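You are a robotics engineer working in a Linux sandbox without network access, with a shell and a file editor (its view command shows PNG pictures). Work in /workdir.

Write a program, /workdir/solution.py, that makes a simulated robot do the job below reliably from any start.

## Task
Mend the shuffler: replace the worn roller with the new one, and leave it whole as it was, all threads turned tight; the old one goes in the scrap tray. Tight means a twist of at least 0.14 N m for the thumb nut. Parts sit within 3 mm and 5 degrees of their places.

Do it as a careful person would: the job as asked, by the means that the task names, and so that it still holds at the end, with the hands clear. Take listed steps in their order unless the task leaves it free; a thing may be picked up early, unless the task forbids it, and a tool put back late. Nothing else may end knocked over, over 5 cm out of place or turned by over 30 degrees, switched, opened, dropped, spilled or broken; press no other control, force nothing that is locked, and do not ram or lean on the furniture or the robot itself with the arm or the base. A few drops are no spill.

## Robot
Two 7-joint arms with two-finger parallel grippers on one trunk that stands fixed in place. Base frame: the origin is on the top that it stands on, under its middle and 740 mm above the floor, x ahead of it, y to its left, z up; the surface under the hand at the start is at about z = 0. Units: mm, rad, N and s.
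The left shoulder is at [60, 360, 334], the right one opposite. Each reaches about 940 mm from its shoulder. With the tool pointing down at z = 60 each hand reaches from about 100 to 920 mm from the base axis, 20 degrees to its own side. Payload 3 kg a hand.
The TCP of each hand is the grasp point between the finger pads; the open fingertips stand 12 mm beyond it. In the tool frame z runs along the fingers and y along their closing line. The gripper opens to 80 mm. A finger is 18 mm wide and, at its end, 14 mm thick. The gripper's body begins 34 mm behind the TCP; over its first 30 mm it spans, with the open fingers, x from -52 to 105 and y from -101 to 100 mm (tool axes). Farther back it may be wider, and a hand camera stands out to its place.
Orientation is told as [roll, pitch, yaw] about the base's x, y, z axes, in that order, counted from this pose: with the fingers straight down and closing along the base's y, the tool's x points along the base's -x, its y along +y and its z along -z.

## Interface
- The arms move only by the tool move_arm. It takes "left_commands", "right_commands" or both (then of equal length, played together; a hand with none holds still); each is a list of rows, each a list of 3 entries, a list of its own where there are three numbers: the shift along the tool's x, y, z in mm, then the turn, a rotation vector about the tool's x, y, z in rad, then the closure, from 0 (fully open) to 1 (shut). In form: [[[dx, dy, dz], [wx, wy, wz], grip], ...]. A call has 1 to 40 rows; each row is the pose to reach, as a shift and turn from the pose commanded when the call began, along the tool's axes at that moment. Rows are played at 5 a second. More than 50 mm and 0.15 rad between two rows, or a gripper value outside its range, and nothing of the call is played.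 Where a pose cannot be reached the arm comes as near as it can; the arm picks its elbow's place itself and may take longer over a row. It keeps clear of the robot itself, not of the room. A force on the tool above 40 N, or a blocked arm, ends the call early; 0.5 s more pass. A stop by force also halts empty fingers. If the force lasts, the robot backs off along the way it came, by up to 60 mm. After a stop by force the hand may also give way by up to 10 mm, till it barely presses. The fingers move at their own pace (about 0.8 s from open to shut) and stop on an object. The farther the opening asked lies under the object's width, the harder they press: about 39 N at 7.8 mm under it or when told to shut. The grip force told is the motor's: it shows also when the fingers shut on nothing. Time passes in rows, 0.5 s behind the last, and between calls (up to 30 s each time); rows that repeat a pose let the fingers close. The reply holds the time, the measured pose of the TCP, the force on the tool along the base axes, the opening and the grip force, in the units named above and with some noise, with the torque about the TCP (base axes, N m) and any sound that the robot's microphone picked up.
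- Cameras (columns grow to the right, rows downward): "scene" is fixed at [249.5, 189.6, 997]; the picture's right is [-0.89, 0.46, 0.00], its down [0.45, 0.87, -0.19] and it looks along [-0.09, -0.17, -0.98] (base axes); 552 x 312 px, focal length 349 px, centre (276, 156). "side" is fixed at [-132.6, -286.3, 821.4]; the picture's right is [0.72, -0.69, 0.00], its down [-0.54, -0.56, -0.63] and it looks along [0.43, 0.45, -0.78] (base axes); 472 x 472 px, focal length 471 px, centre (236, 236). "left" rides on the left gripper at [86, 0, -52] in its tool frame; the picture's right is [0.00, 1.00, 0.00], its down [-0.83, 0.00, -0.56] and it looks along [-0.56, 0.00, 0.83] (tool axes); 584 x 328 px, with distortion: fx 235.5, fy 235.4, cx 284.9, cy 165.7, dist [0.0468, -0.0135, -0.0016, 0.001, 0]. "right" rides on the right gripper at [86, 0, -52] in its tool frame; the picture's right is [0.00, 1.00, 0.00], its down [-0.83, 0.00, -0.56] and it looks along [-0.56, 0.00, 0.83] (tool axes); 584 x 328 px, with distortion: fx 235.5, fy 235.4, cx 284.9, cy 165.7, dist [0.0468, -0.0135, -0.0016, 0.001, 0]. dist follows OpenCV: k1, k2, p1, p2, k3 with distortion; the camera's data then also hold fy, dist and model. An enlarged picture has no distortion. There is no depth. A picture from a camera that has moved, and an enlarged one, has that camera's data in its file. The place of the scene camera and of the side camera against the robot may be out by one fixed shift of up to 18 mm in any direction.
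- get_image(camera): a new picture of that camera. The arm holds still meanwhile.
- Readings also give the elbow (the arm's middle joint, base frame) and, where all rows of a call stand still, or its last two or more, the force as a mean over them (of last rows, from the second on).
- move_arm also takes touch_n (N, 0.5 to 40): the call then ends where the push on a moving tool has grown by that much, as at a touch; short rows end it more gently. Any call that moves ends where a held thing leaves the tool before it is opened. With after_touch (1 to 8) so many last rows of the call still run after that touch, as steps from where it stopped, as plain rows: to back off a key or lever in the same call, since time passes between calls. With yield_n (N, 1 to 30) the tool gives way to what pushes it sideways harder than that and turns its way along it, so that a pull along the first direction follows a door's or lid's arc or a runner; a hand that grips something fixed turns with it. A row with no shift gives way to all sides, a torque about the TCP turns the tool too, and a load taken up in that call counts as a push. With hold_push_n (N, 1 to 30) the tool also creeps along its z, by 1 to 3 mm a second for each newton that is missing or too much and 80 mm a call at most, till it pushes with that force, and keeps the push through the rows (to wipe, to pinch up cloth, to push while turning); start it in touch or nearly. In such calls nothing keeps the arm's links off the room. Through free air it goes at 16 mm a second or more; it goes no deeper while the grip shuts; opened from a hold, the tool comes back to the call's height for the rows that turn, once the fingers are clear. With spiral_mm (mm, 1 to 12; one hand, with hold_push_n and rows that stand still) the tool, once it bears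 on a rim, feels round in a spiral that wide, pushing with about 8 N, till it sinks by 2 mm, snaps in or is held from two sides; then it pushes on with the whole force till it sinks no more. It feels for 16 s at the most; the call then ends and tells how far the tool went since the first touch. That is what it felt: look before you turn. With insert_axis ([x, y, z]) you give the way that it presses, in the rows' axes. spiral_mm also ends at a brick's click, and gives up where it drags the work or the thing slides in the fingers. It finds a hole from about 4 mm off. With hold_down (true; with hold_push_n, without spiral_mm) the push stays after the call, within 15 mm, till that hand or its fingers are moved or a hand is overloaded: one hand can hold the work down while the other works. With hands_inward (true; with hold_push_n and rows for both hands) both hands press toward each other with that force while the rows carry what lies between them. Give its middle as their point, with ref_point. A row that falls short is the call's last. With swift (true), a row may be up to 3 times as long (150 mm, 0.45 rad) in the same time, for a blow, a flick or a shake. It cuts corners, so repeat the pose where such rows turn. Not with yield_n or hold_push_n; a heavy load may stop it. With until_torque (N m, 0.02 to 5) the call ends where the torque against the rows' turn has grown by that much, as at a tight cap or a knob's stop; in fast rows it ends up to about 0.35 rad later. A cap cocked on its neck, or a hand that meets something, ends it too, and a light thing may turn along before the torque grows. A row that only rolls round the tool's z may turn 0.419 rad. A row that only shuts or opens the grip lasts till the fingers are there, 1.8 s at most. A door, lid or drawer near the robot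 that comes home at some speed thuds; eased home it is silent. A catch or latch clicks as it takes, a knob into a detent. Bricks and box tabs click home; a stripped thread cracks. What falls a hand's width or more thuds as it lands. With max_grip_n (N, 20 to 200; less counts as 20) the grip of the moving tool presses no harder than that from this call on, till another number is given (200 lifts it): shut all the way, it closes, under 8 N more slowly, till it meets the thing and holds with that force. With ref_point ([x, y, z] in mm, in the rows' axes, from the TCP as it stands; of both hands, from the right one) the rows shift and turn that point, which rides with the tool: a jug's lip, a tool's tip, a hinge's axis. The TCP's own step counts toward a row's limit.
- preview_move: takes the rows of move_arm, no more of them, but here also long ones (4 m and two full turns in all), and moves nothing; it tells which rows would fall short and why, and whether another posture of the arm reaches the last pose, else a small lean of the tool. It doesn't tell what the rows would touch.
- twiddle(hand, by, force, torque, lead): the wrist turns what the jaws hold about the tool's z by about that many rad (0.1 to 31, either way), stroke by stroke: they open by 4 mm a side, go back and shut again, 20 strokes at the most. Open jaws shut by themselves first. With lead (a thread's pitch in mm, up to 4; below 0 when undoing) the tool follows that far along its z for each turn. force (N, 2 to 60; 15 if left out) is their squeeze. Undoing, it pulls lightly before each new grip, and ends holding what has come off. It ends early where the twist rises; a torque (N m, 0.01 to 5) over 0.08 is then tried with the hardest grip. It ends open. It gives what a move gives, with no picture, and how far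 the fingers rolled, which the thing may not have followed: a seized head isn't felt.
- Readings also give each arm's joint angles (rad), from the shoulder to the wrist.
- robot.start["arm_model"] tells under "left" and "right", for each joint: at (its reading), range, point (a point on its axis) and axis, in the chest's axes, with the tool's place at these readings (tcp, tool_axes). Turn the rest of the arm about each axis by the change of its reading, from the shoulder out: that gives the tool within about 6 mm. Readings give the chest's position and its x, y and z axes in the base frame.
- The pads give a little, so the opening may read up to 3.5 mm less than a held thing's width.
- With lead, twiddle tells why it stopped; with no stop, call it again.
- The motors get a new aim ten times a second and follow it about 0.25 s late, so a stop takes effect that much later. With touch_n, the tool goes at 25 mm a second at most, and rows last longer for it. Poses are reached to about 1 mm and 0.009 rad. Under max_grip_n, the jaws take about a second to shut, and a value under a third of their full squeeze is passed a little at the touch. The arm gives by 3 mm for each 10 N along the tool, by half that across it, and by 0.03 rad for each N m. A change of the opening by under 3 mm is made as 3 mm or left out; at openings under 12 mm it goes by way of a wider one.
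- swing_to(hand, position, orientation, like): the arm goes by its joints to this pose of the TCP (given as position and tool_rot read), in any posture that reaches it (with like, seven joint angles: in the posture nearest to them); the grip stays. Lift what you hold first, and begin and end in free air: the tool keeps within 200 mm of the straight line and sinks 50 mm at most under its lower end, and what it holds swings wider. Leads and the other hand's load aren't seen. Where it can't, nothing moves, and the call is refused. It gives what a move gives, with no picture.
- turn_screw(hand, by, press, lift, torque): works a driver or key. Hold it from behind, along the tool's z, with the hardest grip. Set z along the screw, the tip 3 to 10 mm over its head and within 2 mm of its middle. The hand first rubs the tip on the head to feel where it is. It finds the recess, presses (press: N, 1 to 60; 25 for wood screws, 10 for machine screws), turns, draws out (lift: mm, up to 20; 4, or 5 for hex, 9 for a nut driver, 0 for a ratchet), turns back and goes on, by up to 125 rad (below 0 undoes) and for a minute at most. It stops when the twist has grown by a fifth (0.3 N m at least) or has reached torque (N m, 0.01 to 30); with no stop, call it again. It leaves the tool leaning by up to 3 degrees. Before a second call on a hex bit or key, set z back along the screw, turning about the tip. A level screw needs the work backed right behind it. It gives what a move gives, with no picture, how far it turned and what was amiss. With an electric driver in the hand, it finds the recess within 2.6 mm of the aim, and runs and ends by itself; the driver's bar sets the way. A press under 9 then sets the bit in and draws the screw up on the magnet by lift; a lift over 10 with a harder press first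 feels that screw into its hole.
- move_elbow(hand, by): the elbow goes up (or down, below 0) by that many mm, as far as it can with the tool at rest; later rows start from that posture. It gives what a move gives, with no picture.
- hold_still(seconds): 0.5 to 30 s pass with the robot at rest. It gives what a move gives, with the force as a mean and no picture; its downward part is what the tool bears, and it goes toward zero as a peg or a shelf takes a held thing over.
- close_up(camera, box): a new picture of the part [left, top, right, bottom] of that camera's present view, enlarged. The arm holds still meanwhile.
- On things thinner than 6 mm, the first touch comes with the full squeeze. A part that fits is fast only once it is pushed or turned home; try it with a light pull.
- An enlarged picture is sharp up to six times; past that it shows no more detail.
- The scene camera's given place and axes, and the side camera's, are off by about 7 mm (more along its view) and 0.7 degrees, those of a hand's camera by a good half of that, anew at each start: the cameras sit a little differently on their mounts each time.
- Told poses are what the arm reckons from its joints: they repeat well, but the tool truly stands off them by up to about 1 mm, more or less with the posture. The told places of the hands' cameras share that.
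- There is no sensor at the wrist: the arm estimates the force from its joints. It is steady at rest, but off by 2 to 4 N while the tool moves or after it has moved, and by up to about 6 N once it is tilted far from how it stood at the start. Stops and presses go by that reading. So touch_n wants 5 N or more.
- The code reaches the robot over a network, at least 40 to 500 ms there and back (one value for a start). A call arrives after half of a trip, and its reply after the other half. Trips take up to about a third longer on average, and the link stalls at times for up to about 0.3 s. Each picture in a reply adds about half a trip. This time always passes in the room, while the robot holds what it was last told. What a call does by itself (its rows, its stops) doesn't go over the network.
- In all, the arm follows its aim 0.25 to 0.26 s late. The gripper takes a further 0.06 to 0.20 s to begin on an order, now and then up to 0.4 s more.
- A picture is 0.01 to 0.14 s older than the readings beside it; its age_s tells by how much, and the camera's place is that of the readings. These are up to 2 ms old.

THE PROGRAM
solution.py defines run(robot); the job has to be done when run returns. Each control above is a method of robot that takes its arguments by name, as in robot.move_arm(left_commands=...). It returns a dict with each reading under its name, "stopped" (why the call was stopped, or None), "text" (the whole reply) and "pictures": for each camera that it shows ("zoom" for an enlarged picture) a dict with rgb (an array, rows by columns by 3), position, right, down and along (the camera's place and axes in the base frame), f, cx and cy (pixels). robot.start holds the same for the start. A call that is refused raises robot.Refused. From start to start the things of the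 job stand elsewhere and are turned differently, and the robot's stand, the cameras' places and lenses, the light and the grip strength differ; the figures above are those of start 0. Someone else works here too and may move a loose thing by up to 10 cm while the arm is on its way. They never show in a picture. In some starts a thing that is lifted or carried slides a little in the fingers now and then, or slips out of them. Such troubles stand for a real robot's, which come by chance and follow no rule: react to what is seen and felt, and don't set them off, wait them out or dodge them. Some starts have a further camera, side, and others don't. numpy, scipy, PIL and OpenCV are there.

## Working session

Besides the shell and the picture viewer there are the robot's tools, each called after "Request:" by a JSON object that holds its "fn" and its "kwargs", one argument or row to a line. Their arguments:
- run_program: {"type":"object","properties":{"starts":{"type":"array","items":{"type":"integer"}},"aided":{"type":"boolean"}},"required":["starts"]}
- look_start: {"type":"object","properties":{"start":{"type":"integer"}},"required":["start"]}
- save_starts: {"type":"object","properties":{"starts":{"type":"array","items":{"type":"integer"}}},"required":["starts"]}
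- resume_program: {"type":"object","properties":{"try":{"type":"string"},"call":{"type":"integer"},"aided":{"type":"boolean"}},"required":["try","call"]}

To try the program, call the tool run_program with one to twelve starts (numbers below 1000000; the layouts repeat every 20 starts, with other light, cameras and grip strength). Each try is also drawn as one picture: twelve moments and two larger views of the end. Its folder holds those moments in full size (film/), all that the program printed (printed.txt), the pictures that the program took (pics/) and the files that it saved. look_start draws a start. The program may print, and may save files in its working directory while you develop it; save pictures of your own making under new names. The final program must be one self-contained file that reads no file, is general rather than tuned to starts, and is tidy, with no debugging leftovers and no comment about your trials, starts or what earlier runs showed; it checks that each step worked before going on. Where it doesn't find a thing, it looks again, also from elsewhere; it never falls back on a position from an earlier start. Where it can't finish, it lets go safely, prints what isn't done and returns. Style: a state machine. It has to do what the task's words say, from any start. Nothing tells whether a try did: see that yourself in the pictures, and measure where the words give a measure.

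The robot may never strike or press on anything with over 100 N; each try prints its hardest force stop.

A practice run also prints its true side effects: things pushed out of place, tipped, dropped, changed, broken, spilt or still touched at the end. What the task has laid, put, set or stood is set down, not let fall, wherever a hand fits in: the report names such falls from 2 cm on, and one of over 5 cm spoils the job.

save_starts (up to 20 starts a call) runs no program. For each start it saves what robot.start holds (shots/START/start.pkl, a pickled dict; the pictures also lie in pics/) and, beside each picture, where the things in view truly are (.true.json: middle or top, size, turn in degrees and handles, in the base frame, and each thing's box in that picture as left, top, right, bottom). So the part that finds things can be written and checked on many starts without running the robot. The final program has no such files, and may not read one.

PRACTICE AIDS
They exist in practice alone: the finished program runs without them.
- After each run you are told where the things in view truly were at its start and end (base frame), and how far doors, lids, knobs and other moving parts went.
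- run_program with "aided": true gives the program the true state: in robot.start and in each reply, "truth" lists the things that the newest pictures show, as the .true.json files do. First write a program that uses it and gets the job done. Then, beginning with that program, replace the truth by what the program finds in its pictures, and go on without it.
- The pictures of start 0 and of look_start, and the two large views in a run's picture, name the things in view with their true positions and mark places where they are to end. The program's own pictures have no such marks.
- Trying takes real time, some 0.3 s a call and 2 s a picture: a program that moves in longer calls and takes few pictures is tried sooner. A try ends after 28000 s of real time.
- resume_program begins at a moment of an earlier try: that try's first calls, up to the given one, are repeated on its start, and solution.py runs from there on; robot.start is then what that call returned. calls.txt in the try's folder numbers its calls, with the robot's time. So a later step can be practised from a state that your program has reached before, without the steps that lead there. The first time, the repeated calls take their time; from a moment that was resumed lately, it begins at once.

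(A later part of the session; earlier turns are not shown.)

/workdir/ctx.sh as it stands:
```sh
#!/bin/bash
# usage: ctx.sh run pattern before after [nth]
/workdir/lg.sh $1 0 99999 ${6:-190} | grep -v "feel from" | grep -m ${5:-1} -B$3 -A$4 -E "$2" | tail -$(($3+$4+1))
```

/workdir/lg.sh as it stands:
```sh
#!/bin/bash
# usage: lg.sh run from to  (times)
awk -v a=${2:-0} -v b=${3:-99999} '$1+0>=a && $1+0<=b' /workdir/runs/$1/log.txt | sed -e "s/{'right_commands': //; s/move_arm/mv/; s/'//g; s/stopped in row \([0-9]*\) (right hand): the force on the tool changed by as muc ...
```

Request:
{"fn": "run_program", "kwargs": {
  "starts": [1,4,7,100000],
  "aided": true
}}

```text
start 1: the program ran to its end; ended at 862 s after 355 calls; force stops 1, the hardest at 95 N; side effects: none; picture: runs/016_start1/film.png
truly, at the start (base frame, mm): card shuffler middle [174.0, 101.0, 46.0], turned -91.0 degrees; card feeder middle [175.0, 147.0, 90.0], turned -91.0 degrees; feed roller middle [175.0, 172.0, 69.0], turned -91.0 degrees; new roller middle [265.0, 297.0, 19.0], turned -82.0 degrees; thumb nut middle [117.0, 149.0, 91.0], turned -91.0 degrees; thumb nut middle [233.0, 147.0, 91.0], turned -91.0 degrees; worn roller middle [174.0, 122.0, 69.0], turned -91.0 degrees; scrap tray top [205.0, -200.0, 4.0], turned -90.0 degrees; leaflet middle [493.0, 184.0, 133.0], turned -76.0 degrees; roller rest middle [265.0, 298.0, 11.0], turned -82.0 degrees
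truly, at the end (base frame, mm): card shuffler middle [209.0, 97.0, 46.0], turned -103.0 degrees; card feeder middle [420.0, -180.0, 15.0], turned -133.0 degrees; feed roller middle [226.0, 167.0, 69.0], turned -103.0 degrees; new roller middle [265.0, 297.0, 19.0], turned -82.0 degrees; thumb nut middle [342.0, 19.0, 12.0], turned 86.0 degrees; thumb nut middle [382.0, -46.0, 12.0], turned -164.0 degrees; worn roller middle [201.0, -185.0, 15.0], turned -43.0 degrees; scrap tray top [205.0, -200.0, 4.0], turned -90.0 degrees; roller rest middle [265.0, 298.0, 11.0], turned -82.0 degrees; leaflet middle [493.0, 184.0, 133.0], turned -76.0 degrees
While taking off the thumb nuts: the thumb nut slipped out of the fingers.
While taking off the thumb nuts: the arm stopped on its way: stopped in row 6 (right hand): the force on the tool passed its limit at 95 N (the readings are from after the stop); the commanded pose is now the measured one.
While putting the worn roller in the scrap tray: the worn roller does not lie as it did.
While seeking a lost part: there is no clear way there.
While seeking a lost part: there is no clear way there.
While seeking a lost part: there is no clear way there.
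While seeking a lost part: there is no clear way there.
While seeking a lost part: there is no clear way there.
While seeking a lost part: there is no clear way there.
While seeking a lost part: there is no clear way there.
While seeking a lost part: there is no clear way there.
While seeking a lost part: there is no clear way there.
While seeking a lost part: there is no clear way there.
While seeking a lost part: there is no clear way there.
While seeking a lost part: there is no clear way there.
Not done: putting the worn roller in the scrap tray; fitting the new roller; putting the card feeder back; screwing the thumb nuts tight; checking the work.

start 4: the program ran to its end; ended at 815 s after 295 calls; force stops 0; side effects: none; picture: runs/016_start4/film.png
truly, at the start (base frame, mm): card shuffler middle [296.0, 141.0, 46.0], turned -113.0 degrees; card feeder middle [313.0, 183.0, 90.0], turned -113.0 degrees; feed roller middle [323.0, 207.0, 69.0], turned -113.0 degrees; new roller middle [196.0, 326.0, 19.0], turned -65.0 degrees; thumb nut middle [260.0, 207.0, 91.0], turned -113.0 degrees; thumb nut middle [367.0, 162.0, 91.0], turned -113.0 degrees; worn roller middle [304.0, 161.0, 69.0], turned -113.0 degrees; scrap tray top [305.0, -100.0, 4.0], turned -90.0 degrees; leaflet middle [598.0, 173.0, 133.0], turned -99.0 degrees; roller rest middle [196.0, 327.0, 11.0], turned -65.0 degrees
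truly, at the end (base frame, mm): card shuffler middle [295.0, 141.0, 46.0], turned -112.0 degrees; card feeder middle [480.0, -201.0, 15.0], turned -112.0 degrees; feed roller middle [322.0, 207.0, 69.0], turned -112.0 degrees; new roller middle [196.0, 326.0, 19.0], turned -65.0 degrees; thumb nut middle [399.0, 20.0, 12.0], turned -48.0 degrees; thumb nut middle [421.0, -62.0, 12.0], turned 93.0 degrees; worn roller middle [302.0, -80.0, 15.0], turned -1.0 degrees; scrap tray top [305.0, -100.0, 4.0], turned -90.0 degrees; scrap tray middle [305.0, -100.0, 13.0], turned -90.0 degrees
While putting the worn roller in the scrap tray: there is no clear way there.
While putting the worn roller in the scrap tray: there is no clear way there.
While putting the worn roller in the scrap tray: there is no clear way there.
While putting the worn roller in the scrap tray: there is no clear way there.
While putting the worn roller in the scrap tray: there is no clear way there.
While putting the worn roller in the scrap tray: there is no clear way there.
While putting the worn roller in the scrap tray: there is no clear way there.
While putting the worn roller in the scrap tray: there is no clear way there.
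While putting the worn roller in the scrap tray: there is no clear way there.
While putting the worn roller in the scrap tray: there is no clear way there.
While putting the worn roller in the scrap tray: there is no clear way there.
While putting the worn roller in the scrap tray: there is no clear way there.
Not done: putting the worn roller in the scrap tray; fitting the new roller; putting the card feeder back; screwing the thumb nuts tight; checking the work.

start 7: the program ran to its end; ended at 750 s after 293 calls; force stops 0; side effects: none; picture: runs/016_start7/film.png
truly, at the start (base frame, mm): card shuffler middle [293.0, 104.0, 46.0], turned -68.0 degrees; card feeder middle [275.0, 147.0, 90.0], turned -68.0 degrees; feed roller middle [266.0, 171.0, 69.0], turned -68.0 degrees; new roller middle [107.0, 204.0, 19.0], turned -78.0 degrees; thumb nut middle [221.0, 126.0, 91.0], turned -68.0 degrees; thumb nut middle [329.0, 169.0, 91.0], turned -68.0 degrees; worn roller middle [285.0, 124.0, 69.0], turned -68.0 degrees; scrap tray top [255.0, -150.0, 4.0], turned -90.0 degrees; leaflet middle [516.0, 84.0, 133.0], turned -89.0 degrees
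truly, at the end (base frame, mm): card shuffler middle [291.0, 102.0, 46.0], turned -67.0 degrees; card feeder middle [461.0, -321.0, 15.0], turned -67.0 degrees; feed roller middle [264.0, 168.0, 69.0], turned -67.0 degrees; new roller middle [107.0, 204.0, 19.0], turned -78.0 degrees; thumb nut middle [382.0, -122.0, 12.0], turned -27.0 degrees; thumb nut middle [422.0, -181.0, 12.0], turned 174.0 degrees; worn roller middle [253.0, -131.0, 15.0], turned 22.0 degrees; scrap tray top [255.0, -150.0, 4.0], turned -90.0 degrees; leaflet middle [517.0, 84.0, 133.0], turned -89.0 degrees; scrap tray middle [255.0, -150.0, 13.0], turned -90.0 degrees
While putting the worn roller in the scrap tray: there is no clear way there.
While putting the worn roller in the scrap tray: there is no clear way there.
While putting the worn roller in the scrap tray: there is no clear way there.
While putting the worn roller in the scrap tray: there is no clear way there.
While putting the worn roller in the scrap tray: there is no clear way there.
While putting the worn roller in the scrap tray: there is no clear way there.
While putting the worn roller in the scrap tray: there is no clear way there.
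While putting the worn roller in the scrap tray: there is no clear way there.
While putting the worn roller in the scrap tray: there is no clear way there.
While putting the worn roller in the scrap tray: there is no clear way there.
While putting the worn roller in the scrap tray: there is no clear way there.
While putting the worn roller in the scrap tray: there is no clear way there.
Not done: putting the worn roller in the scrap tray; fitting the new roller; putting the card feeder back; screwing the thumb nuts tight; checking the work.

start 100000: the program ran to its end; ended at 1333 s after 690 calls; force stops 0; side effects: cs worn was dropped, not set down; picture: runs/016_start100000/film.png
truly, at the start (base frame, mm): card shuffler middle [313.0, 132.0, 46.0], turned -84.0 degrees; card feeder middle [308.0, 178.0, 90.0], turned -84.0 degrees; feed roller middle [305.0, 203.0, 69.0], turned -84.0 degrees; new roller middle [296.0, 302.0, 19.0], turned -112.0 degrees; thumb nut middle [250.0, 172.0, 91.0], turned -84.0 degrees; thumb nut middle [365.0, 185.0, 91.0], turned -84.0 degrees; worn roller middle [310.0, 153.0, 69.0], turned -84.0 degrees; scrap tray top [205.0, -150.0, 4.0], turned -90.0 degrees; leaflet middle [560.0, 22.0, 133.0], turned -90.0 degrees; roller rest middle [296.0, 302.0, 11.0], turned -112.0 degrees; scrap tray middle [205.0, -150.0, 13.0], turned -90.0 degrees
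truly, at the end (base frame, mm): card shuffler middle [312.0, 131.0, 46.0], turned -83.0 degrees; card feeder middle [464.0, -342.0, 15.0], turned -84.0 degrees; feed roller middle [303.0, 202.0, 69.0], turned -83.0 degrees; new roller middle [296.0, 302.0, 19.0], turned -112.0 degrees; thumb nut middle [379.0, -39.0, 12.0], turned 83.0 degrees; thumb nut middle [299.0, -59.0, 12.0], turned 8.0 degrees; worn roller middle [281.0, 63.0, 27.0], turned -74.0 degrees; scrap tray top [205.0, -150.0, 4.0], turned -90.0 degrees; leaflet middle [560.0, 22.0, 133.0], turned -90.0 degrees; scrap tray middle [205.0, -150.0, 13.0], turned -90.0 degrees
While taking off the thumb nuts: the thumb nut slipped out of the fingers.
While taking off the thumb nuts: the thumb nut does not lie as it did.
While taking off the thumb nuts: the thumb nut slipped out of the fingers.
While taking off the thumb nuts: a thumb nut does not stand upright yet.
While taking off the thumb nuts: the thumb nut slipped out of the fingers.
While taking off the card feeder: the card feeder slipped out of the fingers.
While putting the worn roller in the scrap tray: the worn roller slipped out of the fingers.
While putting the worn roller in the scrap tray: the worn roller does not lie as it did.
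While putting the worn roller in the scrap tray: the worn roller does not lie as it did.
While putting the worn roller in the scrap tray: there is no clear way there.
While putting the worn roller in the scrap tray: the worn roller does not lie as it did.
While putting the worn roller in the scrap tray: there is no clear way there.
While putting the worn roller in the scrap tray: the worn roller does not lie as it did.
While putting the worn roller in the scrap tray: the worn roller does not lie as it did.
While putting the worn roller in the scrap tray: the worn roller does not lie as it did.
While putting the worn roller in the scrap tray: the worn roller does not lie as it did.
While putting the worn roller in the scrap tray: the worn roller does not lie as it did.
While putting the worn roller in the scrap tray: the worn roller does not lie as it did.
Not done: putting the worn roller in the scrap tray; fitting the new roller; putting the card feeder back; screwing the thumb nuts tight; checking the work.
```

```bash
cd /workdir; ./ctx.sh 016_start1 'passed its limit' 14 3 1 230; grep -m1 -A22 "slipped" runs/016_start1/log.txt | grep -vE "mv|move_arm|preview" | cut -c1-200
```

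```text
 587.4 #128 mv 1} -> [229.9, 145.2, 128.0] [-0.019, -0.009, 1.822] F [-0.4, -1.9, 0.0] w 37.1 0.1 el [157, -217, 611] 
 589.0 #129 mv 5, touch_n: 7.0} -> [231.1, 145.0, 107.0] [-0.019, -0.009, 1.822] F [1.1, -1.6, 0.6] w 37.1 0.0 el [166, -206, 601] 
 589.0 feel end err [ 0.3 0.02 -0.38 -0. 0. -0. ]
 589.0 grip [ 0. 0. 23.8 0. -0. -120. ] 38 [0. 0. 0.]
 590.5 #130 mv 2} -> [231.0, 144.9, 107.0] [-0.021, -0.014, 1.829] F [-0.1, -1.3, 1.8] w 21.4 38.1 el [166, -206, 601] 
 591.9 #131 mv 6, touch_n: 12.0} -> [233.1, 143.9, 108.8] [-0.019, -0.014, 1.824] F [5.7, -3.2, -1.4] w 20.7 37.5 el [166, -207, 602] >> TOUCH 
 593.4 #132 mv 6, touch_n: 12.0} -> [232.1, 145.4, 111.8] [-0.024, -0.014, 1.826] F [2.9, -1.0, -4.1] w 20.7 38.2 el [165, -209, 604] >> TOUCH 
 595.1 #133 mv 5, touch_n: 12.0} -> [229.6, 145.3, 129.9] [-0.032, -0.014, 1.829] F [-0.6, -0.6, -13.1] w 21.4 37.8 el [155, -218, 612] 
 595.1 feel end err [-1.4 0.4 0.9 -0.01 0. 0. ]
 596.4 #134 mv 2} -> [229.8, 144.1, 150.7] [-0.014, -0.014, 1.827] F [-0.2, -1.7, -0.3] w 22.4 38.4 el [147, -229, 619] 
 596.4 == LAY
 597.7 truth card shuffler [208, 102, 46] -101/0; card feeder [218, 147, 90] -102/0; feed roller [223, 172, 69] -101/11; thumb nut [232, 145, 136] -118/22; worn roller [213, 123, 69] -101/11
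 597.7 fit059 thumb nut check_hold pics 1 share 0.32 [ 228.3 148.9 144.5 -179.2 0.3 -75.2] d [-4.98 0.08 5.79 -0.01 0.55 -0. ] 0.0s
 597.7 fit060 thumb nut check_hold pics 1 share 0.27 [ 230.5 141. 151.6 -179.1 -20.6 -75.5] d [ 3.1 -0.16 -1.47 0.02 21.46 0. ] 0.0s
 599.9 #138 mv 12} -> [271.2, 97.9, 99.3] [-0.012, -0.019, 1.548] F [1.2, 0.2, 2.0] w 22.4 38.2 el [169, -223, 609] >> stops so far: 1, the hardest at 95 N | stopped in row 6 (right hand): the force on the tool passed its limit at
 599.9 !! lay Retry(the arm stopped on its way: stopped in row 6 (right hand): the force on the tool passed its limit at 95 N (the readings are from after the stop); the commanded pose is now the measured one)
 599.9 !! unscrew Retry(the arm stopped on its way: stopped in row 6 (right hand): the force on the tool passed its limit at 95 N (the readings are from after the stop); the commanded pose is now the measured one)
 599.9 == UNSCREW
  528.1 !! unscrew Retry('the thumb nut slipped out of the fingers')
  528.1 == RECOVER
  530.9 == LOCATE thumb nut
  532.1    #99 move_elbow {'hand': 'right', 'by': 300} -> [231.8, 143.2, 160.0] [-0.009, 0.012, -1.066] F [-0.5, -1.3, 1.2] w 40.1 0.1 el [214, -258, 603]  
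  544.8       truth card shuffler [172, 98, 46] -91/0; card feeder [173, 145, 90] -90/0; feed roller [173, 170, 69] -91/11; thumb nut [231, 145, 97] -112/0; worn roller [173, 120, 69] -91/11
  560.5  search brass 0.21 [211.2 113.8   0.    0.    0.  -95.8] 2.4s
  560.5  search brass 0.21 [217.1 120.8  17.    0.    0.   -8. ] 1.9s
  560.5  search brass 0.20 [ 216.8  155.9   36.     0.     0.  -173.2] 1.6s
  560.5  search brass 0.18 [228.8 143.8  55.    0.    0.   98.4] 1.4s
  560.5  search brass 0.40 [ 236.9  140.9   70.     0.     0.  -170. ] 0.9s
  560.5  search brass 0.77 [ 231.4  144.6   83.     0.     0.  -133.8] 0.7s
  560.5    located thumb nut [ 231.1  144.4   84.     2.3   -0.  -135.6] None centre [230.8 144.7  95.9] tilt 2 0.70 0.70 0.71 0.70 0.71 0.39 0.35 0.30 0.35 0.43 0.44 0.43 0.37 0.58 0.47 0.40 0.47 0.6
  560.5    overlays up to 48
  560.5 == UNSCREW
  560.5 == REACH_ROUND thumb nut
```

```bash
cd /workdir; ls; wc -l src/*.py; cat mk.sh; cat src/a_model.py
```

```text
base.py
ctx.sh
dev.py
ex1.py
ex2.py
ex3.py
ex4.py
ex5.py
ex6.py
ex7.py
ex8.py
ex9.py
final.py
ims.py
lg.sh
mk.sh
mont.py
old
ortho.py
pics
runs
shots
solution.py
src
start0
t1.py
t10.py
t11.py
t12.py
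t2.py
t3.py
t4.py
t5.py
t6.py
t7.py
t8.py
t9.py
tab.py
tl.py
tl2.py
v
  265 src/a_model.py
  274 src/b_vision.py
  129 src/c_arm.py
  360 src/d_world.py
  194 src/e_hands.py
  346 src/f_job.py
 1568 total
#!/bin/bash
cd /workdir; cat src/*.py > final.py; python3 -m pyflakes final.py 2>/dev/null
if [ "$1" = final ]; then cp final.py solution.py; else cat final.py dev.py $1 > solution.py; fi
python3 -c "import ast;ast.parse(open('solution.py').read())"; wc -l final.py
"""Mend the card shuffler: swap its worn roller for the new one.

The right arm does the work. Every part is found by colour and then measured by fitting the
edges of a simple solid model to pictures of the hand camera. Units: mm, rad, N.
"""
import collections
import contextlib
import copy
import enum
import itertools

import cv2
import numpy as np
from scipy.ndimage import maximum_filter1d
from scipy.spatial.transform import Rotation

X, Y, Z = np.eye(3)


# ---------------------------------------------------------------- poses (4 x 4 matrices)

def pose(place=(0, 0, 0), turn=(0, 0, 0)):
    T = np.eye(4)
    T[:3, :3] = Rotation.from_rotvec(np.array(turn, float)).as_matrix()
    T[:3, 3] = place
    return T


def upright(x, y, z=0.0, yaw=0.0):
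    return pose((x, y, z), yaw * Z)


def inverse(T):
    inv = np.eye(4)
    inv[:3, :3] = T[:3, :3].T
    inv[:3, 3] = -T[:3, :3].T @ T[:3, 3]
    return inv


def apply(T, points):
    return np.asarray(points, float) @ T[:3, :3].T + T[:3, 3]


def shifted(T, by):
    return pose(by) @ T


def twist_of(T):
    return np.r_[T[:3, 3], Rotation.from_matrix(T[:3, :3]).as_rotvec()]


def yaw_of(T):
    return np.arctan2(T[1, 0], T[0, 0])


def levelled(T, axis):
    """The pose turned round this axis of its own until its x is level."""
    return T @ pose(turn=-np.arctan(T[2, 0] / (T[2, :3] @ np.cross(axis, X) + 1e-9)) * axis)


def wrap(angle):
    return (angle + np.pi) % (2 * np.pi) - np.pi


def length(v):
    return np.linalg.norm(v, axis=-1)


def unit(v):
    return v / np.maximum(length(v), 1e-9)[..., None]


# ---------------------------------------------------------------- solids

class Box:
    """A box along its part's axes, or along those of a frame within the part."""

    def __init__(self, colour, x, y, z, frame=np.eye(4), fillet=0.0):
        span = np.sort(np.array([x, y, z], float))
        self.colour, self.fillet = colour, fillet
        self.half = (span[:, 1] - span[:, 0]) / 2
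        self.frame = frame @ pose(span.mean(axis=1))

    def slab(self, eye, rays, axis):
        along = np.where(np.abs(rays[:, axis]) < 1e-9, 1e-9, rays[:, axis])
        middle, half = -eye[axis] / along, self.half[axis] / np.abs(along)
        return middle - half, middle + half

    def hit(self, eye, rays):
        near, far = zip(*(self.slab(eye, rays, axis) for axis in range(3)))
        near, far = np.max(near, axis=0), np.min(far, axis=0)
        return np.where((near <= far) & (near > 0), near, np.inf)

    def distance(self, points):
        out = np.abs(points) - self.half
        return length(np.maximum(out, 0)) + np.minimum(out.max(axis=-1), 0)

    def inset(self, normals):
        """How far the rounded edges fall short of sharp ones in these directions."""
        return self.fillet * (np.abs(normals).sum(axis=1) - 1)

    def lines(self, eye):
        for axis, sign in itertools.product(range(3), itertools.product((-1, 1), repeat=2)):
            corner = self.half * np.insert(sign, axis, 0)
            yield corner, np.eye(3)[axis], self.half[axis]

    def outline(self, eye, step):
        """Points on the edges, and the edges' directions there."""
        points, tangents = [], []
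        for middle, along, half in self.lines(eye):
            count = int(2 * half / step) + 1
            points.append(middle + np.outer((np.arange(count) + 0.5) / count * 2 - 1, along * half))
            tangents.append(np.tile(along, (count, 1)))
        return np.vstack(points), np.vstack(tangents)


class Cylinder(Box):
    """A cylinder along z, or along the z of a frame within the part."""

    def __init__(self, colour, radius, z, frame=np.eye(4), fillet=0.0):
        super().__init__(colour, (-radius, radius), (-radius, radius), z, frame, fillet)
        self.radius = radius

    def hit(self, eye, rays):
        square = np.maximum((rays[:, :2] ** 2).sum(axis=1), 1e-12)
        middle = -(rays[:, :2] @ eye[:2]) / square
        inside = middle ** 2 - (eye[:2] @ eye[:2] - self.radius ** 2) / square
        half = np.sqrt(np.maximum(inside, 0))
        near, far = self.slab(eye, rays, 2)
        near, far = np.maximum(near, middle - half), np.minimum(far, middle + half)
        return np.where((inside > 0) & (near <= far) & (near > 0), near, np.inf)

    def distance(self, points):
        out = np.stack([length(points[..., :2]) - self.radius, np.abs(points[..., 2]) - self.half[2]], -1)
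        return length(np.maximum(out, 0)) + np.minimum(out.max(axis=-1), 0)

    def inset(self, normals):
        return self.fillet * (length(normals[:, :2]) + np.abs(normals[:, 2]) - 1)

    def lines(self, eye):
        spread = np.arccos(self.radius / max(length(eye[:2]), self.radius))
        for angle in np.arctan2(eye[1], eye[0]) + np.array([-spread, spread]):
            yield self.radius * np.array([np.cos(angle), np.sin(angle), 0]), Z, self.half[2]

    def outline(self, eye, step):
        points, tangents = super().outline(eye, step)
        angles = np.linspace(0, 2 * np.pi, max(8, int(2 * np.pi * self.radius / step)), endpoint=False)
        ring = np.c_[np.cos(angles), np.sin(angles), 0 * angles]
        rims = [self.radius * ring + end * self.half[2] * Z for end in (-1, 1)]
        return np.vstack([points] + rims), np.vstack([tangents] + 2 * [np.cross(Z, ring)])


def cast(parts, eye, rays):
    """For rays from the eye: the depth of the first hit among (solids, pose) parts, and the solid hit."""
    depth, hits = np.full(len(rays), np.inf), np.full(len(rays), None)
    for solids, T in parts:
        for solid in solids:
            inv = inverse(T @ solid.frame)
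            reach = solid.hit(apply(inv, eye), rays @ inv[:3, :3].T)
            hits[reach < depth] = solid
            depth = np.minimum(depth, reach)
    return depth, hits


def colours_of(hits):
    return np.array([solid.colour if solid else "table" for solid in hits])


def placed(solids, T, colour=None):
    """Copies of the solids at this pose, in another colour if one is given."""
    copies = [copy.copy(solid) for solid in solids]
    for solid in copies:
        solid.frame, solid.colour = T @ solid.frame, colour or solid.colour
    return copies


def edge_points(solids, step):
    return np.vstack([apply(solid.frame, solid.outline(1e3 * X, step)[0]) for solid in solids])


def top_view(solids, step, border=0.0):
    """A grid of the points that show from above, with their colours."""
    corners = edge_points(solids, 10)
    low, high = corners.min(axis=0) - border, corners.max(axis=0) + border
    axes = [(low[k] + high[k]) / 2 + step * np.arange(-n, n + 1)
            for k, n in enumerate(((high - low)[:2] / step / 2).astype(int))]
    grid = np.array([(x, y, 0.0) for x in axes[0] for y in axes[1]])
    eye = (low + high) / 2 + 1e5 * Z
    depth, hits = cast([(solids, np.eye(4))], eye, grid - eye)
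    return eye + (grid - eye) * np.minimum(depth, 1)[:, None], colours_of(hits)


def gap(solids, points):
    """The least distance of the points from the solids."""
    return min(solid.distance(apply(inverse(solid.frame), points)).min(initial=1e3) for solid in solids)


# ---------------------------------------------------------------- the parts

SIDES = (-1, 1)
STUD_Y, STUD_TOP, SEAT_Z, PLATE = 58.0, 90.5, 75.0, 4.0
SLOT_X, SLOT_Z, REST_Z = 24.5, 68.6, 19.0
ROLLER_RADIUS, AXLE_HALF = 11.0, 34.0
NUT_HEAD, NUT_HEIGHT = 18.1, 23.8
WALL_X, WALL_TOP = -53.1, 29.4
TRAY_FLOOR = 4.0
ALONG_Y = pose(turn=np.pi / 2 * X)

# The shuffler's origin is on the table, midway between the studs; its x points to the card bin.
# Solids of the colour "plain" hide what is behind them and are kept clear of, but are not measured.
SHUFFLER = [
    Box("black", (-62.7, 66.7), (-67.6, 67.6), (0, 55), fillet=4.3),
    Box("steel", (-53.1, 54.9), (-22.05, 22.05), (54, 55.1)),
    Box("plain", (66.7, 157), (-68, 68), (0, 15.5)),
    Box("green", (66.7, 148.7), (-59.9, 59.9), (15.5, 16.5)),
    Box("plain", (148.7, 155), (-66, 66), (15, 62)),
    Box("plain", (66.7, 148.7), (59.9, 66), (15, 62)),
] + [Cylinder("black", 7.2, (55, SEAT_Z), pose(side * STUD_Y * Y), 0.7) for side in SIDES] + [
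    Box("plain", (slot * SLOT_X - 8, slot * SLOT_X + 8), (side * 24, side * 37), (55, 75))
    for slot in SIDES for side in SIDES]

STUD = [Cylinder("steel", 3.05, (SEAT_Z - STUD_TOP, 0), fillet=1.0)]

FEEDER = [Box("red", x, (-22.7, 22.7), (0, PLATE), fillet=0.4) for x in ((-58.9, -36.3), (-13.5, 13.5), (36.3, 61))] + [
    Box("red", (WALL_X - 5.8, WALL_X + 5.8), (-29.8, 29.8), (2, WALL_TOP), fillet=1.8),
] + [solid for side in SIDES for solid in (
    Box("red", (-58.9, 61), (side * 22.7, side * 41), (0, PLATE), fillet=0.4),
    Box("red", (-11.95, 11.95), (side * 41, side * 67.7), (0, PLATE), fillet=0.4),
    Box("red", (-51, 61), (side * 33, side * 36.9), (2, 11.4), fillet=0.7))]

NUT = [Cylinder("brass", 11.7, (12.4, NUT_HEIGHT), fillet=0.4), Cylinder("brass", 7.3, (0, 12.4))]
# On the feeder a nut's flanks mirror the red plate, so only its top is measured there.
SEATED_NUT = [Cylinder("brass", 11.55, (NUT_HEIGHT - 0.5, NUT_HEIGHT - 0.3)),
              Cylinder("plain", 11.4, (12.4, NUT_HEIGHT - 0.5)), Cylinder("plain", 7.3, (0, 12.4))]

ROLLER = [Cylinder("orange", ROLLER_RADIUS, (-19.85, 19.85), ALONG_Y, 0.5),
          Cylinder("plain", 7, (-22, 22), ALONG_Y), Cylinder("plain", 3, (-AXLE_HALF, AXLE_HALF), ALONG_Y)]
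WORN_ROLLER = placed(ROLLER[:1], np.eye(4), "drab") + ROLLER[1:]
ANY_ROLLER = placed(ROLLER, np.eye(4), "plain")

REST = [Box("plain", (-25, 25), (-40, 40), (0, 4))] + [
    Box("plain", (side * 4, side * 11.5), (end * 24.5, end * 32.3), (4, 21)) for side in SIDES for end in SIDES]

TRAY = [Box("blue", (-61, 61), (-46, 46), (0, TRAY_FLOOR))] + [solid for side in SIDES for solid in (
    Box("blue", (-61, 61), (side * 46, side * 48.5), (0, 24.5)),
    Box("blue", (side * 61, side * 63.5), (-46, 46), (0, 24.5)))]

LEAFLET = [Box("cream", (-210, 210), (0, 3), (0, 305), pose(-96 * Y, -0.52 * X)),
           Box("plain", (-205, 205), (-60, 96), (0, 50))]

# The left arm's base and the foot of the camera mast; the robot itself has the last word on them.
STAND = [Cylinder("plain", 77, (0, 400), pose((60, 360, 0))), Box("plain", (-60, 62), (-30, 30), (0, 95))]

HAND = [Box("plain", (-28, 28), (-102, 102), (-100, -34)),
        Box("plain", (-54, 0), (-40, 40), (-100, -42)),
        Box("plain", (28, 108), (-20, 20), (-100, -36)),
        Cylinder("plain", 50, (-170, -100)),
        Cylinder("plain", 70, (-270, -170))]


def fingers(width):
    """The two fingers at this opening, in the tool frame."""
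    return [solid for side in SIDES for solid in (
        Box("plain", (-9, 9), (side * width / 2, side * (width / 2 + 14)), (-8, 11.5)),
        Box("plain", (-11, 11), (side * (width / 2 + 4), side * (width / 2 + 26)), (-34, -8)))]
```

```bash
cd /workdir; cat src/b_vision.py src/c_arm.py
```

```text
# ---------------------------------------------------------------- pictures

# hue (degrees): middle, full half-width, outer half-width; saturation: none below, full from
TINTS = {"red": (358, 10, 18, 0.22, 0.42), "orange": (27, 7, 12, 0.58, 0.72), "brass": (44, 8, 14, 0.28, 0.45),
         "blue": (215, 20, 35, 0.25, 0.45), "green": (140, 25, 45, 0.22, 0.42),
         "cream": (45, 20, 35, 0.06, 0.11), "drab": (30, 18, 35, 0.06, 0.11)}
# saturation: full up to, none from
PALE = {"cream": (0.28, 0.36), "drab": (0.34, 0.45)}


def ramp(value, low, high):
    return np.clip((value - low) / (high - low), 0, 1)


class Picture:
    """An undistorted picture with its camera; mount is the correction of the camera's told pose."""

    def __init__(self, raw, gains, mount=np.eye(4)):
        self.told = np.eye(4)
        axes = np.array([raw["right"], raw["down"], raw["along"]], float).T
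        self.told[:3, :3] = Rotation.from_matrix(axes).as_matrix()
        self.told[:3, 3] = raw["position"]
        self.camera = self.told @ mount
        self.f, self.centre = raw["f"], np.array([raw["cx"], raw["cy"]]) - 0.5
        self.rgb = cv2.GaussianBlur((raw["rgb"] * gains / 255).astype(np.float32), (0, 0), 0.8)
        self.size = np.array(self.rgb.shape[1::-1])
        self.hsv = cv2.cvtColor(self.rgb, cv2.COLOR_RGB2HSV)
        self.tints = {}

    @property
    def eye(self):
        return self.camera[:3, 3]

    def tint(self, colour):
        """How much each pixel has this colour, from 0 to 1."""
        if colour not in self.tints:
            hue, saturation, value = np.moveaxis(self.hsv, 2, 0)
            middle, full, outer, low, high = TINTS[colour]
            share = ramp(np.abs((hue - middle + 180) % 360 - 180), outer, full) * ramp(saturation, low, high)
            if colour in PALE:
                share *= 1 - ramp(saturation, *PALE[colour])
            self.tints[colour] = (share * ramp(value, 0.04, 0.08)).astype(np.float32)
        return self.tints[colour]

    def project(self, points):
        seen = apply(inverse(self.camera), points)
        depth = np.maximum(seen[..., 2], 1e-3)
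        return self.centre + self.f * seen[..., :2] / depth[..., None], depth

    def sights(self, pixels):
        """Rays in the camera's axes, of depth 1."""
        return np.c_[(pixels - self.centre) / self.f, np.ones(len(pixels))]

    def rays(self, pixels):
        return self.sights(pixels) @ self.camera[:3, :3].T

    def planes(self, pixels, normals):
        """Normals (camera axes) of the planes through the camera and edges with these pixel normals."""
        return unit(np.c_[normals, -(self.sights(pixels)[:, :2] * normals).sum(axis=1)])

    def on_level(self, pixels, z):
        rays = self.rays(pixels)
        return self.eye + rays * ((z - self.eye[2]) / np.minimum(rays[:, 2], -1e-3))[:, None]

    def shows(self, pixels, margin=0):
        return np.all((pixels >= margin) & (pixels <= self.size - 1 - margin), axis=-1)


def white_balance(picture):
    """Gains that make the grey table neutral."""
    spots = np.array([(x, y, 0) for x in range(130, 420, 6) for y in range(-300, 400, 6)])
    pixels = picture.project(spots)[0]
    rgb = sample(picture.rgb, pixels[picture.shows(pixels)][None])[0] + 1e-3
    shares = rgb / rgb.mean(axis=1, keepdims=True)
    grey = np.median(shares, axis=0)
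    for band in (0.1, 0.05, 0.03):
        near = np.abs(shares - grey).max(axis=1) < band
        if near.any():
            grey = np.median(shares[near], axis=0)
    return 1 / grey


def sample(image, pixels):
    pixels = pixels.astype(np.float32)
    return cv2.remap(image, pixels[..., 0], pixels[..., 1], cv2.INTER_LINEAR, borderMode=cv2.BORDER_REPLICATE)


# ---------------------------------------------------------------- measuring a part by its edges

SIDE_PX = 3.0


def expected_edges(picture, solids, T, others, step):
    """Where the part should show a change of colour: points, outward normals (pixels) and both colours."""
    points, tangents, owners = [], [], []
    for solid in solids:
        if solid.colour != "plain":
            frame = T @ solid.frame
            on, along = solid.outline(apply(inverse(frame), picture.eye), step)
            points.append(apply(frame, on))
            tangents.append(along @ frame[:3, :3].T)
            owners += [solid] * len(on)
    points, tangents, owners = np.vstack(points), np.vstack(tangents), np.array(owners)
    pixels, depth = picture.project(points)
    run = picture.project(points + 0.1 * tangents)[0] - pixels
    keep = picture.shows(pixels, 2 * SIDE_PX) & (depth > 20) & (length(run) * depth / picture.f > 0.03)
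    points, pixels, depth, owners = points[keep], pixels[keep], depth[keep], owners[keep]
    normals = unit(run[keep] @ np.array([[0, 1], [-1, 0]]))
    offsets = np.array([-1.5 * SIDE_PX, -0.3, 0.3, 1.5 * SIDE_PX])
    rays = picture.rays((pixels + offsets[:, None, None] * normals).reshape(-1, 2))
    reach, hits = cast([(solids, T)] + list(others), picture.eye, rays)
    reach, colours, hits = reach.reshape(4, -1), colours_of(hits).reshape(4, -1), hits.reshape(4, -1)
    flip = hits[2] == owners
    reach, colours, hits = (np.where(flip, rows[::-1], rows) for rows in (reach, colours, hits))
    normals[flip] *= -1
    keep = ((hits[1] == owners) & (colours[0] == colours[1]) & (colours[2] != colours[1])
            & (colours[3] != colours[1]) & (reach[2] > depth - 1.5))
    tinted = np.isin(colours[1], list(TINTS))
    keep &= tinted | ((colours[2] == colours[3]) & (
        ((colours[1] == "black") & np.isin(colours[2], ("table", "green")))
        | ((colours[1] == "steel") & np.isin(colours[2], ("black", "red", "blue")))))
    points, normals, owners = points[keep], normals[keep], owners[keep]
    outward = picture.planes(pixels[keep], normals) @ picture.camera[:3, :3].T
    for solid in solids:
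        own = owners == solid
        points[own] -= outward[own] * solid.inset(outward[own] @ (T @ solid.frame)[:3, :3])[:, None]
    return points, normals, colours[1][keep], colours[2][keep]


def edge_marks(picture, solids, T, others, reach, step):
    """Seek each expected edge within reach (mm). A mark is a point of the part, the normal of the plane
    through the camera and the edge found (camera axes), and a weight that is 0 where none was found."""
    points, normals, inner, outer = expected_edges(picture, solids, T, others, step)
    if not len(points):
        return np.zeros((0, 3)), np.zeros((0, 3)), np.zeros(0)
    pixels, depth = picture.project(points)
    span = np.maximum(reach * picture.f / depth, 2.0)
    side = int(2 * SIDE_PX)
    offsets = np.arange(-int(2 * span.max()) - side, int(2 * span.max()) + side + 1) / 2
    probes = pixels[:, None] + offsets[None, :, None] * normals[:, None]
    rgb = sample(picture.rgb, probes)
    light = rgb.mean(axis=2) + 0.04
    change = length(np.gradient(rgb, axis=1))
    likeness = np.zeros((len(points), len(offsets) - 2 * side))
    for colour, beyond in set(zip(inner, outer)):
        rows = (inner == colour) & (outer == beyond)
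        if colour in TINTS:
            level = sample(picture.tint(colour), probes[rows])
        elif beyond in TINTS:
            level = -sample(picture.tint(beyond), probes[rows])
        else:
            level = np.log(light[rows]) * (2.5 if colour == "steel" else -2.5)
        likeness[rows] = np.clip(level[:, :-2 * side] - level[:, 2 * side:], 0, 1)
    offsets, change = offsets[side:-side], change[:, side:-side]
    peaks = (change >= np.roll(change, 1, axis=1)) & (change >= np.roll(change, -1, axis=1))
    score = peaks * likeness * np.sqrt(change) * (1 - 0.4 * np.abs(offsets) / span[:, None])
    score[np.abs(offsets) > span[:, None]] = 0
    best = score[:, 1:-1].argmax(axis=1) + 1
    rows = np.arange(len(best))
    before, at, after = (change[rows, best + k] for k in (-1, 0, 1))
    fine = np.clip(0.25 * (before - after) / np.minimum(before - 2 * at + after, -1e-9), -0.25, 0.25)
    planes = picture.planes(pixels + (offsets[best] + fine)[:, None] * normals, normals)
    weights = (score[rows, best] > 0) * ramp(likeness[rows, best], 0.2, 0.6)
    return apply(inverse(T), points), planes, weights


FLAT = np.array([20, 20, 0.5, 0.002, 0.002, 0.5])
LOOSE = np.array([5, 5, 5, 0.12, 0.12, 0.12])
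MOUNT_SPREAD = np.array([3.5, 3.5, 5.5, 0.005, 0.005, 0.005])
# How far edges are sought in the rounds of a fit: first near, then ever farther afield.
WIDENING = ((2, 1, 1), (6, 4, 2, 1, 1), (15, 10, 6, 4, 2, 1, 1))


def fit(pictures, solids, guess, spread, others, reaches, mount=None):
    """Refine a part's pose; spread tells how far it may stray along and about each of its axes.
    With a mount given, the camera's mount is refined too. Gives the pose, the share of the expected
    edges that were found in place, and the mount."""
    T, share = guess, 0.0
    step = np.clip(sum(solid.half.sum() for solid in solids) / 150, 1.0, 2.5)
    firmness = 1 / np.r_[spread, MOUNT_SPREAD if mount is not None else np.full(6, 1e-6)] ** 2
    for reach in reaches:
        marks = [edge_marks(picture, solids, T, others, reach, step) for picture in pictures]
        weights = np.concatenate([mark[2] for mark in marks])
        if weights.sum() < 10:
            return T, 0.0, mount
        for _ in range(4):
            misses, slopes = [], []
            for picture, (points, planes, _) in zip(pictures, marks):
                view = inverse(picture.camera) @ T
                seen, normals = apply(view, points), planes @ view[:3, :3]
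                misses.append((seen * planes).sum(axis=1))
                slopes.append(np.c_[normals, np.cross(points, normals), -planes, -np.cross(seen, planes)])
            misses, slopes = np.concatenate(misses), np.vstack(slopes)
            trust = weights / (1 + (misses / (0.3 * reach)) ** 2) ** 2
            trust *= min(1, 60 * len(pictures) / trust.sum()) / 0.3 ** 2
            strayed = np.r_[twist_of(inverse(guess) @ T), np.zeros(6) if mount is None else twist_of(mount)]
            move = -np.linalg.solve(slopes.T @ (slopes * trust[:, None]) + np.diag(firmness),
                                    slopes.T @ (trust * misses) + firmness * strayed)
            T = T @ pose(move[:3], move[3:6])
            if mount is not None:
                mount = mount @ pose(move[6:9], move[9:])
                for picture in pictures:
                    picture.camera = picture.told @ mount
        share = np.mean((weights > 0.3) & (np.abs(misses) < 0.7 * reach))
    return T, share, mount


def best(trials, enough=np.inf):
    """The best of some (pose, score) trials, or the first that is good enough. Near ties go to the earlier."""
    winner = (None, -1.0)
    for trial in trials:
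        if trial[1] > winner[1] + 0.02:
            winner = trial
        if winner[1] >= enough:
            break
    return winner


# ---------------------------------------------------------------- finding a part by its colours

def on_table(points):
    return (points[:, 0] > 40) & (points[:, 0] < 760) & (np.abs(points[:, 1]) < 580)


def search(pictures, solids, key, others=(), level=0.0, yaws=np.arange(24) * np.pi / 12):
    """The flat pose at which the part's colours best match the pictures, and the match from 0 to 1.
    The key colour tells where to try; pixels that show one of the other parts are passed over."""
    size = np.ptp(edge_points(solids, 10), axis=0)[:2].max()
    points, colours = top_view(placed(solids, pose(level * Z)), size / 18, 0.15 * size)
    tints = [colour for colour in TINTS if np.sum(colours == colour) >= 4]
    tinted, rim = points[np.isin(colours, tints)], ~np.isin(colours, tints)
    points[rim, 2] = tinted[length(points[rim, None, :2] - tinted[:, :2]).argmin(axis=1), 2]
    anchor = points[colours == key].mean(axis=0)
    cell = 0.15 * np.ptp(points[colours == key], axis=0)[:2].min()

    seeds = []
    for picture in pictures:
        pixels = np.argwhere(picture.tint(key)[::2, ::2] > 0.5)[:, ::-1] * 2.0
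        pixels = pixels[::len(pixels) // 5000 + 1]
        pixels = pixels[np.isinf(cast(others, picture.eye, picture.rays(pixels))[0])]
        seeds.append(picture.on_level(pixels, anchor[2]))
    seeds = np.vstack(seeds)
    cells = np.unique(np.round(seeds[on_table(seeds), :2] / cell), axis=0) * cell
    if not len(cells):
        return None, 0.0

    def match(trials):
        cos, sin = np.cos(trials[:, 2:]), np.sin(trials[:, 2:])
        dx, dy = (points - anchor)[:, :2].T
        world = np.stack([trials[:, :1] + cos * dx - sin * dy, trials[:, 1:2] + sin * dx + cos * dy,
                          points[:, 2] + 0 * cos], axis=-1)
        views = [(picture, picture.project(world)[0]) for picture in pictures]
        shown, total = sum(picture.shows(seen) for picture, seen in views), 0
        for colour in tints:
            tint = sum(sample(picture.tint(colour), seen) * picture.shows(seen) for picture, seen in views)
            own = colours == colour
            total += tint[:, own].sum(axis=1) / np.maximum(shown[:, own].sum(axis=1), 0.7 * own.sum())
            total -= tint[:, ~own].sum(axis=1) / np.maximum(shown[:, ~own].sum(axis=1), 1)
        return total / len(tints)

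    cells = cells[::len(cells) // 1000 + 1]
    trials = [np.c_[cells, np.full(len(cells), yaw)] for yaw in yaws]
    scores, trials = np.concatenate([match(batch) for batch in trials]), np.vstack(trials)
    moves = np.array(list(itertools.product((0, -1, 1), repeat=3))) * (cell, cell, np.pi / 16)
    peaks = []
    for trial in trials[np.argsort(-scores)[:12]]:
        for scale in (1, 1, 0.5, 0.5, 0.25, 0.25, 0.12, 0.06):
            scores = match(trial + scale * moves)
            trial = trial + scale * moves[scores.argmax()]
        peaks.append((scores.max(), *trial))
    score, x, y, yaw = max(peaks)
    return upright(x, y, level, yaw) @ pose((-anchor[0], -anchor[1], 0)), score


# ---------------------------------------------------------------- the arm

# A stance is the tool's [x, y, z, roll, pitch, yaw] as the robot tells it, with the yaw unwrapped.
TOOL_DOWN = pose(turn=np.pi * Y)
OPENING = 80.0
YAW_RANGE = (-1.95, 3.5)


class Retry(Exception):
    """A step did not work out; the state is entered again."""


class NoWay(Retry):
    """None of the poses in question can be reached."""


def tool_at(stance):
    return pose(stance[:3], Rotation.from_euler("xyz", stance[3:]).as_rotvec()) @ TOOL_DOWN


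def stance_of(tool, yaw):
    """The stance of this tool pose whose yaw is nearest to the given one."""
    stance = np.r_[tool[:3, 3], Rotation.from_matrix((tool @ TOOL_DOWN)[:3, :3]).as_euler("xyz")]
    stance[5] = yaw + wrap(stance[5] - yaw)
    return stance


def raised(stance, by):
    return stance + np.r_[0, 0, by, 0, 0, 0]


def backed(stance, by):
    return stance - np.r_[by * tool_at(stance)[:3, 2], 0, 0, 0]


def between(stances, step, turn):
    """Stances along straight lines through the given ones, without the first."""
    out = []
    for a, b in zip(stances, stances[1:]):
        count = int(max(length((b - a)[:3]) / step, np.abs((b - a)[3:]).sum() / turn)) + 1
        out += [a + (b - a) * k / count for k in range(1, count + 1)]
    return out


class Arm:
    """One arm and its last readings. Moves are made from where the tool was last measured."""

    def __init__(self, robot, side):
        self.robot, self.side, self.reply = robot, side, robot.start
        self.shoulder = np.array(robot.start["arm_model"][side]["point"][1]) + robot.start["chest position"]
        self.closure = 0.0

    def read(self, name):
        return np.array(self.reply[f"{self.side}_{name}"], float)

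    @property
    def width(self):
        return float(self.read("grip_width"))

    @property
    def stance(self):
        stance = np.r_[self.read("position"), self.read("tool_rot")]
        yaw = self.bearing(stance) - self.read("joint angles")[6]
        stance[5] = yaw + wrap(stance[5] - yaw)
        return stance

    @property
    def place(self):
        return tool_at(self.stance)

    def bearing(self, point):
        return np.arctan2(point[1] - self.shoulder[1], point[0] - self.shoulder[0])

    def stance_for(self, tool):
        """The stance of this tool pose, or None where the wrist can't turn so far or the arm folds too tightly."""
        middle = self.bearing(tool[:3, 3]) + np.mean(YAW_RANGE)
        stance, along = stance_of(tool, middle), tool[:3, 2]
        inward = self.shoulder - (stance[:3] - 207 * along)
        wrist = inward - 88 * unit(inward - along * (inward @ along))
        if along[2] > -0.3 or abs(stance[5] - middle) > np.ptp(YAW_RANGE) / 2 or not 220 < length(wrist) < 700:
            return None
        return stance

    def call(self, name, **arguments):
        self.reply = getattr(self.robot, name)(**arguments)
        return self.reply["stopped"]

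    def rows(self, stances):
        here, rows, last = inverse(self.place), [], np.zeros(3)
        for stance in stances:
            shift, turn = np.split(twist_of(here @ tool_at(stance)), 2)
            last = min(turn, turn - 2 * np.pi * unit(turn), key=lambda other: length(other - last))
            rows.append([shift.tolist(), last.tolist(), self.closure])
        return rows

    def play(self, rows, **options):
        return self.call("move_arm", **{f"{self.side}_commands": rows}, **options)

    def reaches(self, stances):
        stances = between([self.stance] + list(stances), 250, 0.8)
        rows = self.rows(stances[::-(len(stances) // 41 + 1)][::-1])
        return "fall short" not in self.robot.preview_move(**{f"{self.side}_commands": rows})["text"]

    def move(self, stances, step=45.0, rest=1, **options):
        """Go through the stances. Tells why the arm stopped early, or None."""
        todo = between([self.stance] + list(stances), step, 0.14)
        todo += todo[-1:] * rest
        while todo:
            batch = list(itertools.takewhile(lambda stance: abs(stance[5] - todo[0][5]) < 2.7, todo[:40]))
            stopped = self.play(self.rows(batch), **options)
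            if stopped or length((self.stance - batch[-1])[:3]) > 12:
                return stopped or "the arm fell short"
            todo = todo[len(batch):]
        return None

    def open_to(self, width):
        self.closure = float(np.clip(1 - width / OPENING, 0, 1))
        return self.play([[[0, 0, 0], [0, 0, 0], self.closure]] * 2)

    def raise_elbow(self):
        """Bring the elbow back up where it has sagged to one side."""
        ahead = unit((backed(self.stance, 207)[:3] - self.shoulder) * (1, 1, 0))
        if abs(np.cross(Z, ahead) @ (self.read("elbow") - self.shoulder)) > 90:
            self.call("move_elbow", hand=self.side, by=300)

    def settle(self):
        return self.call("hold_still", seconds=0.5)
```

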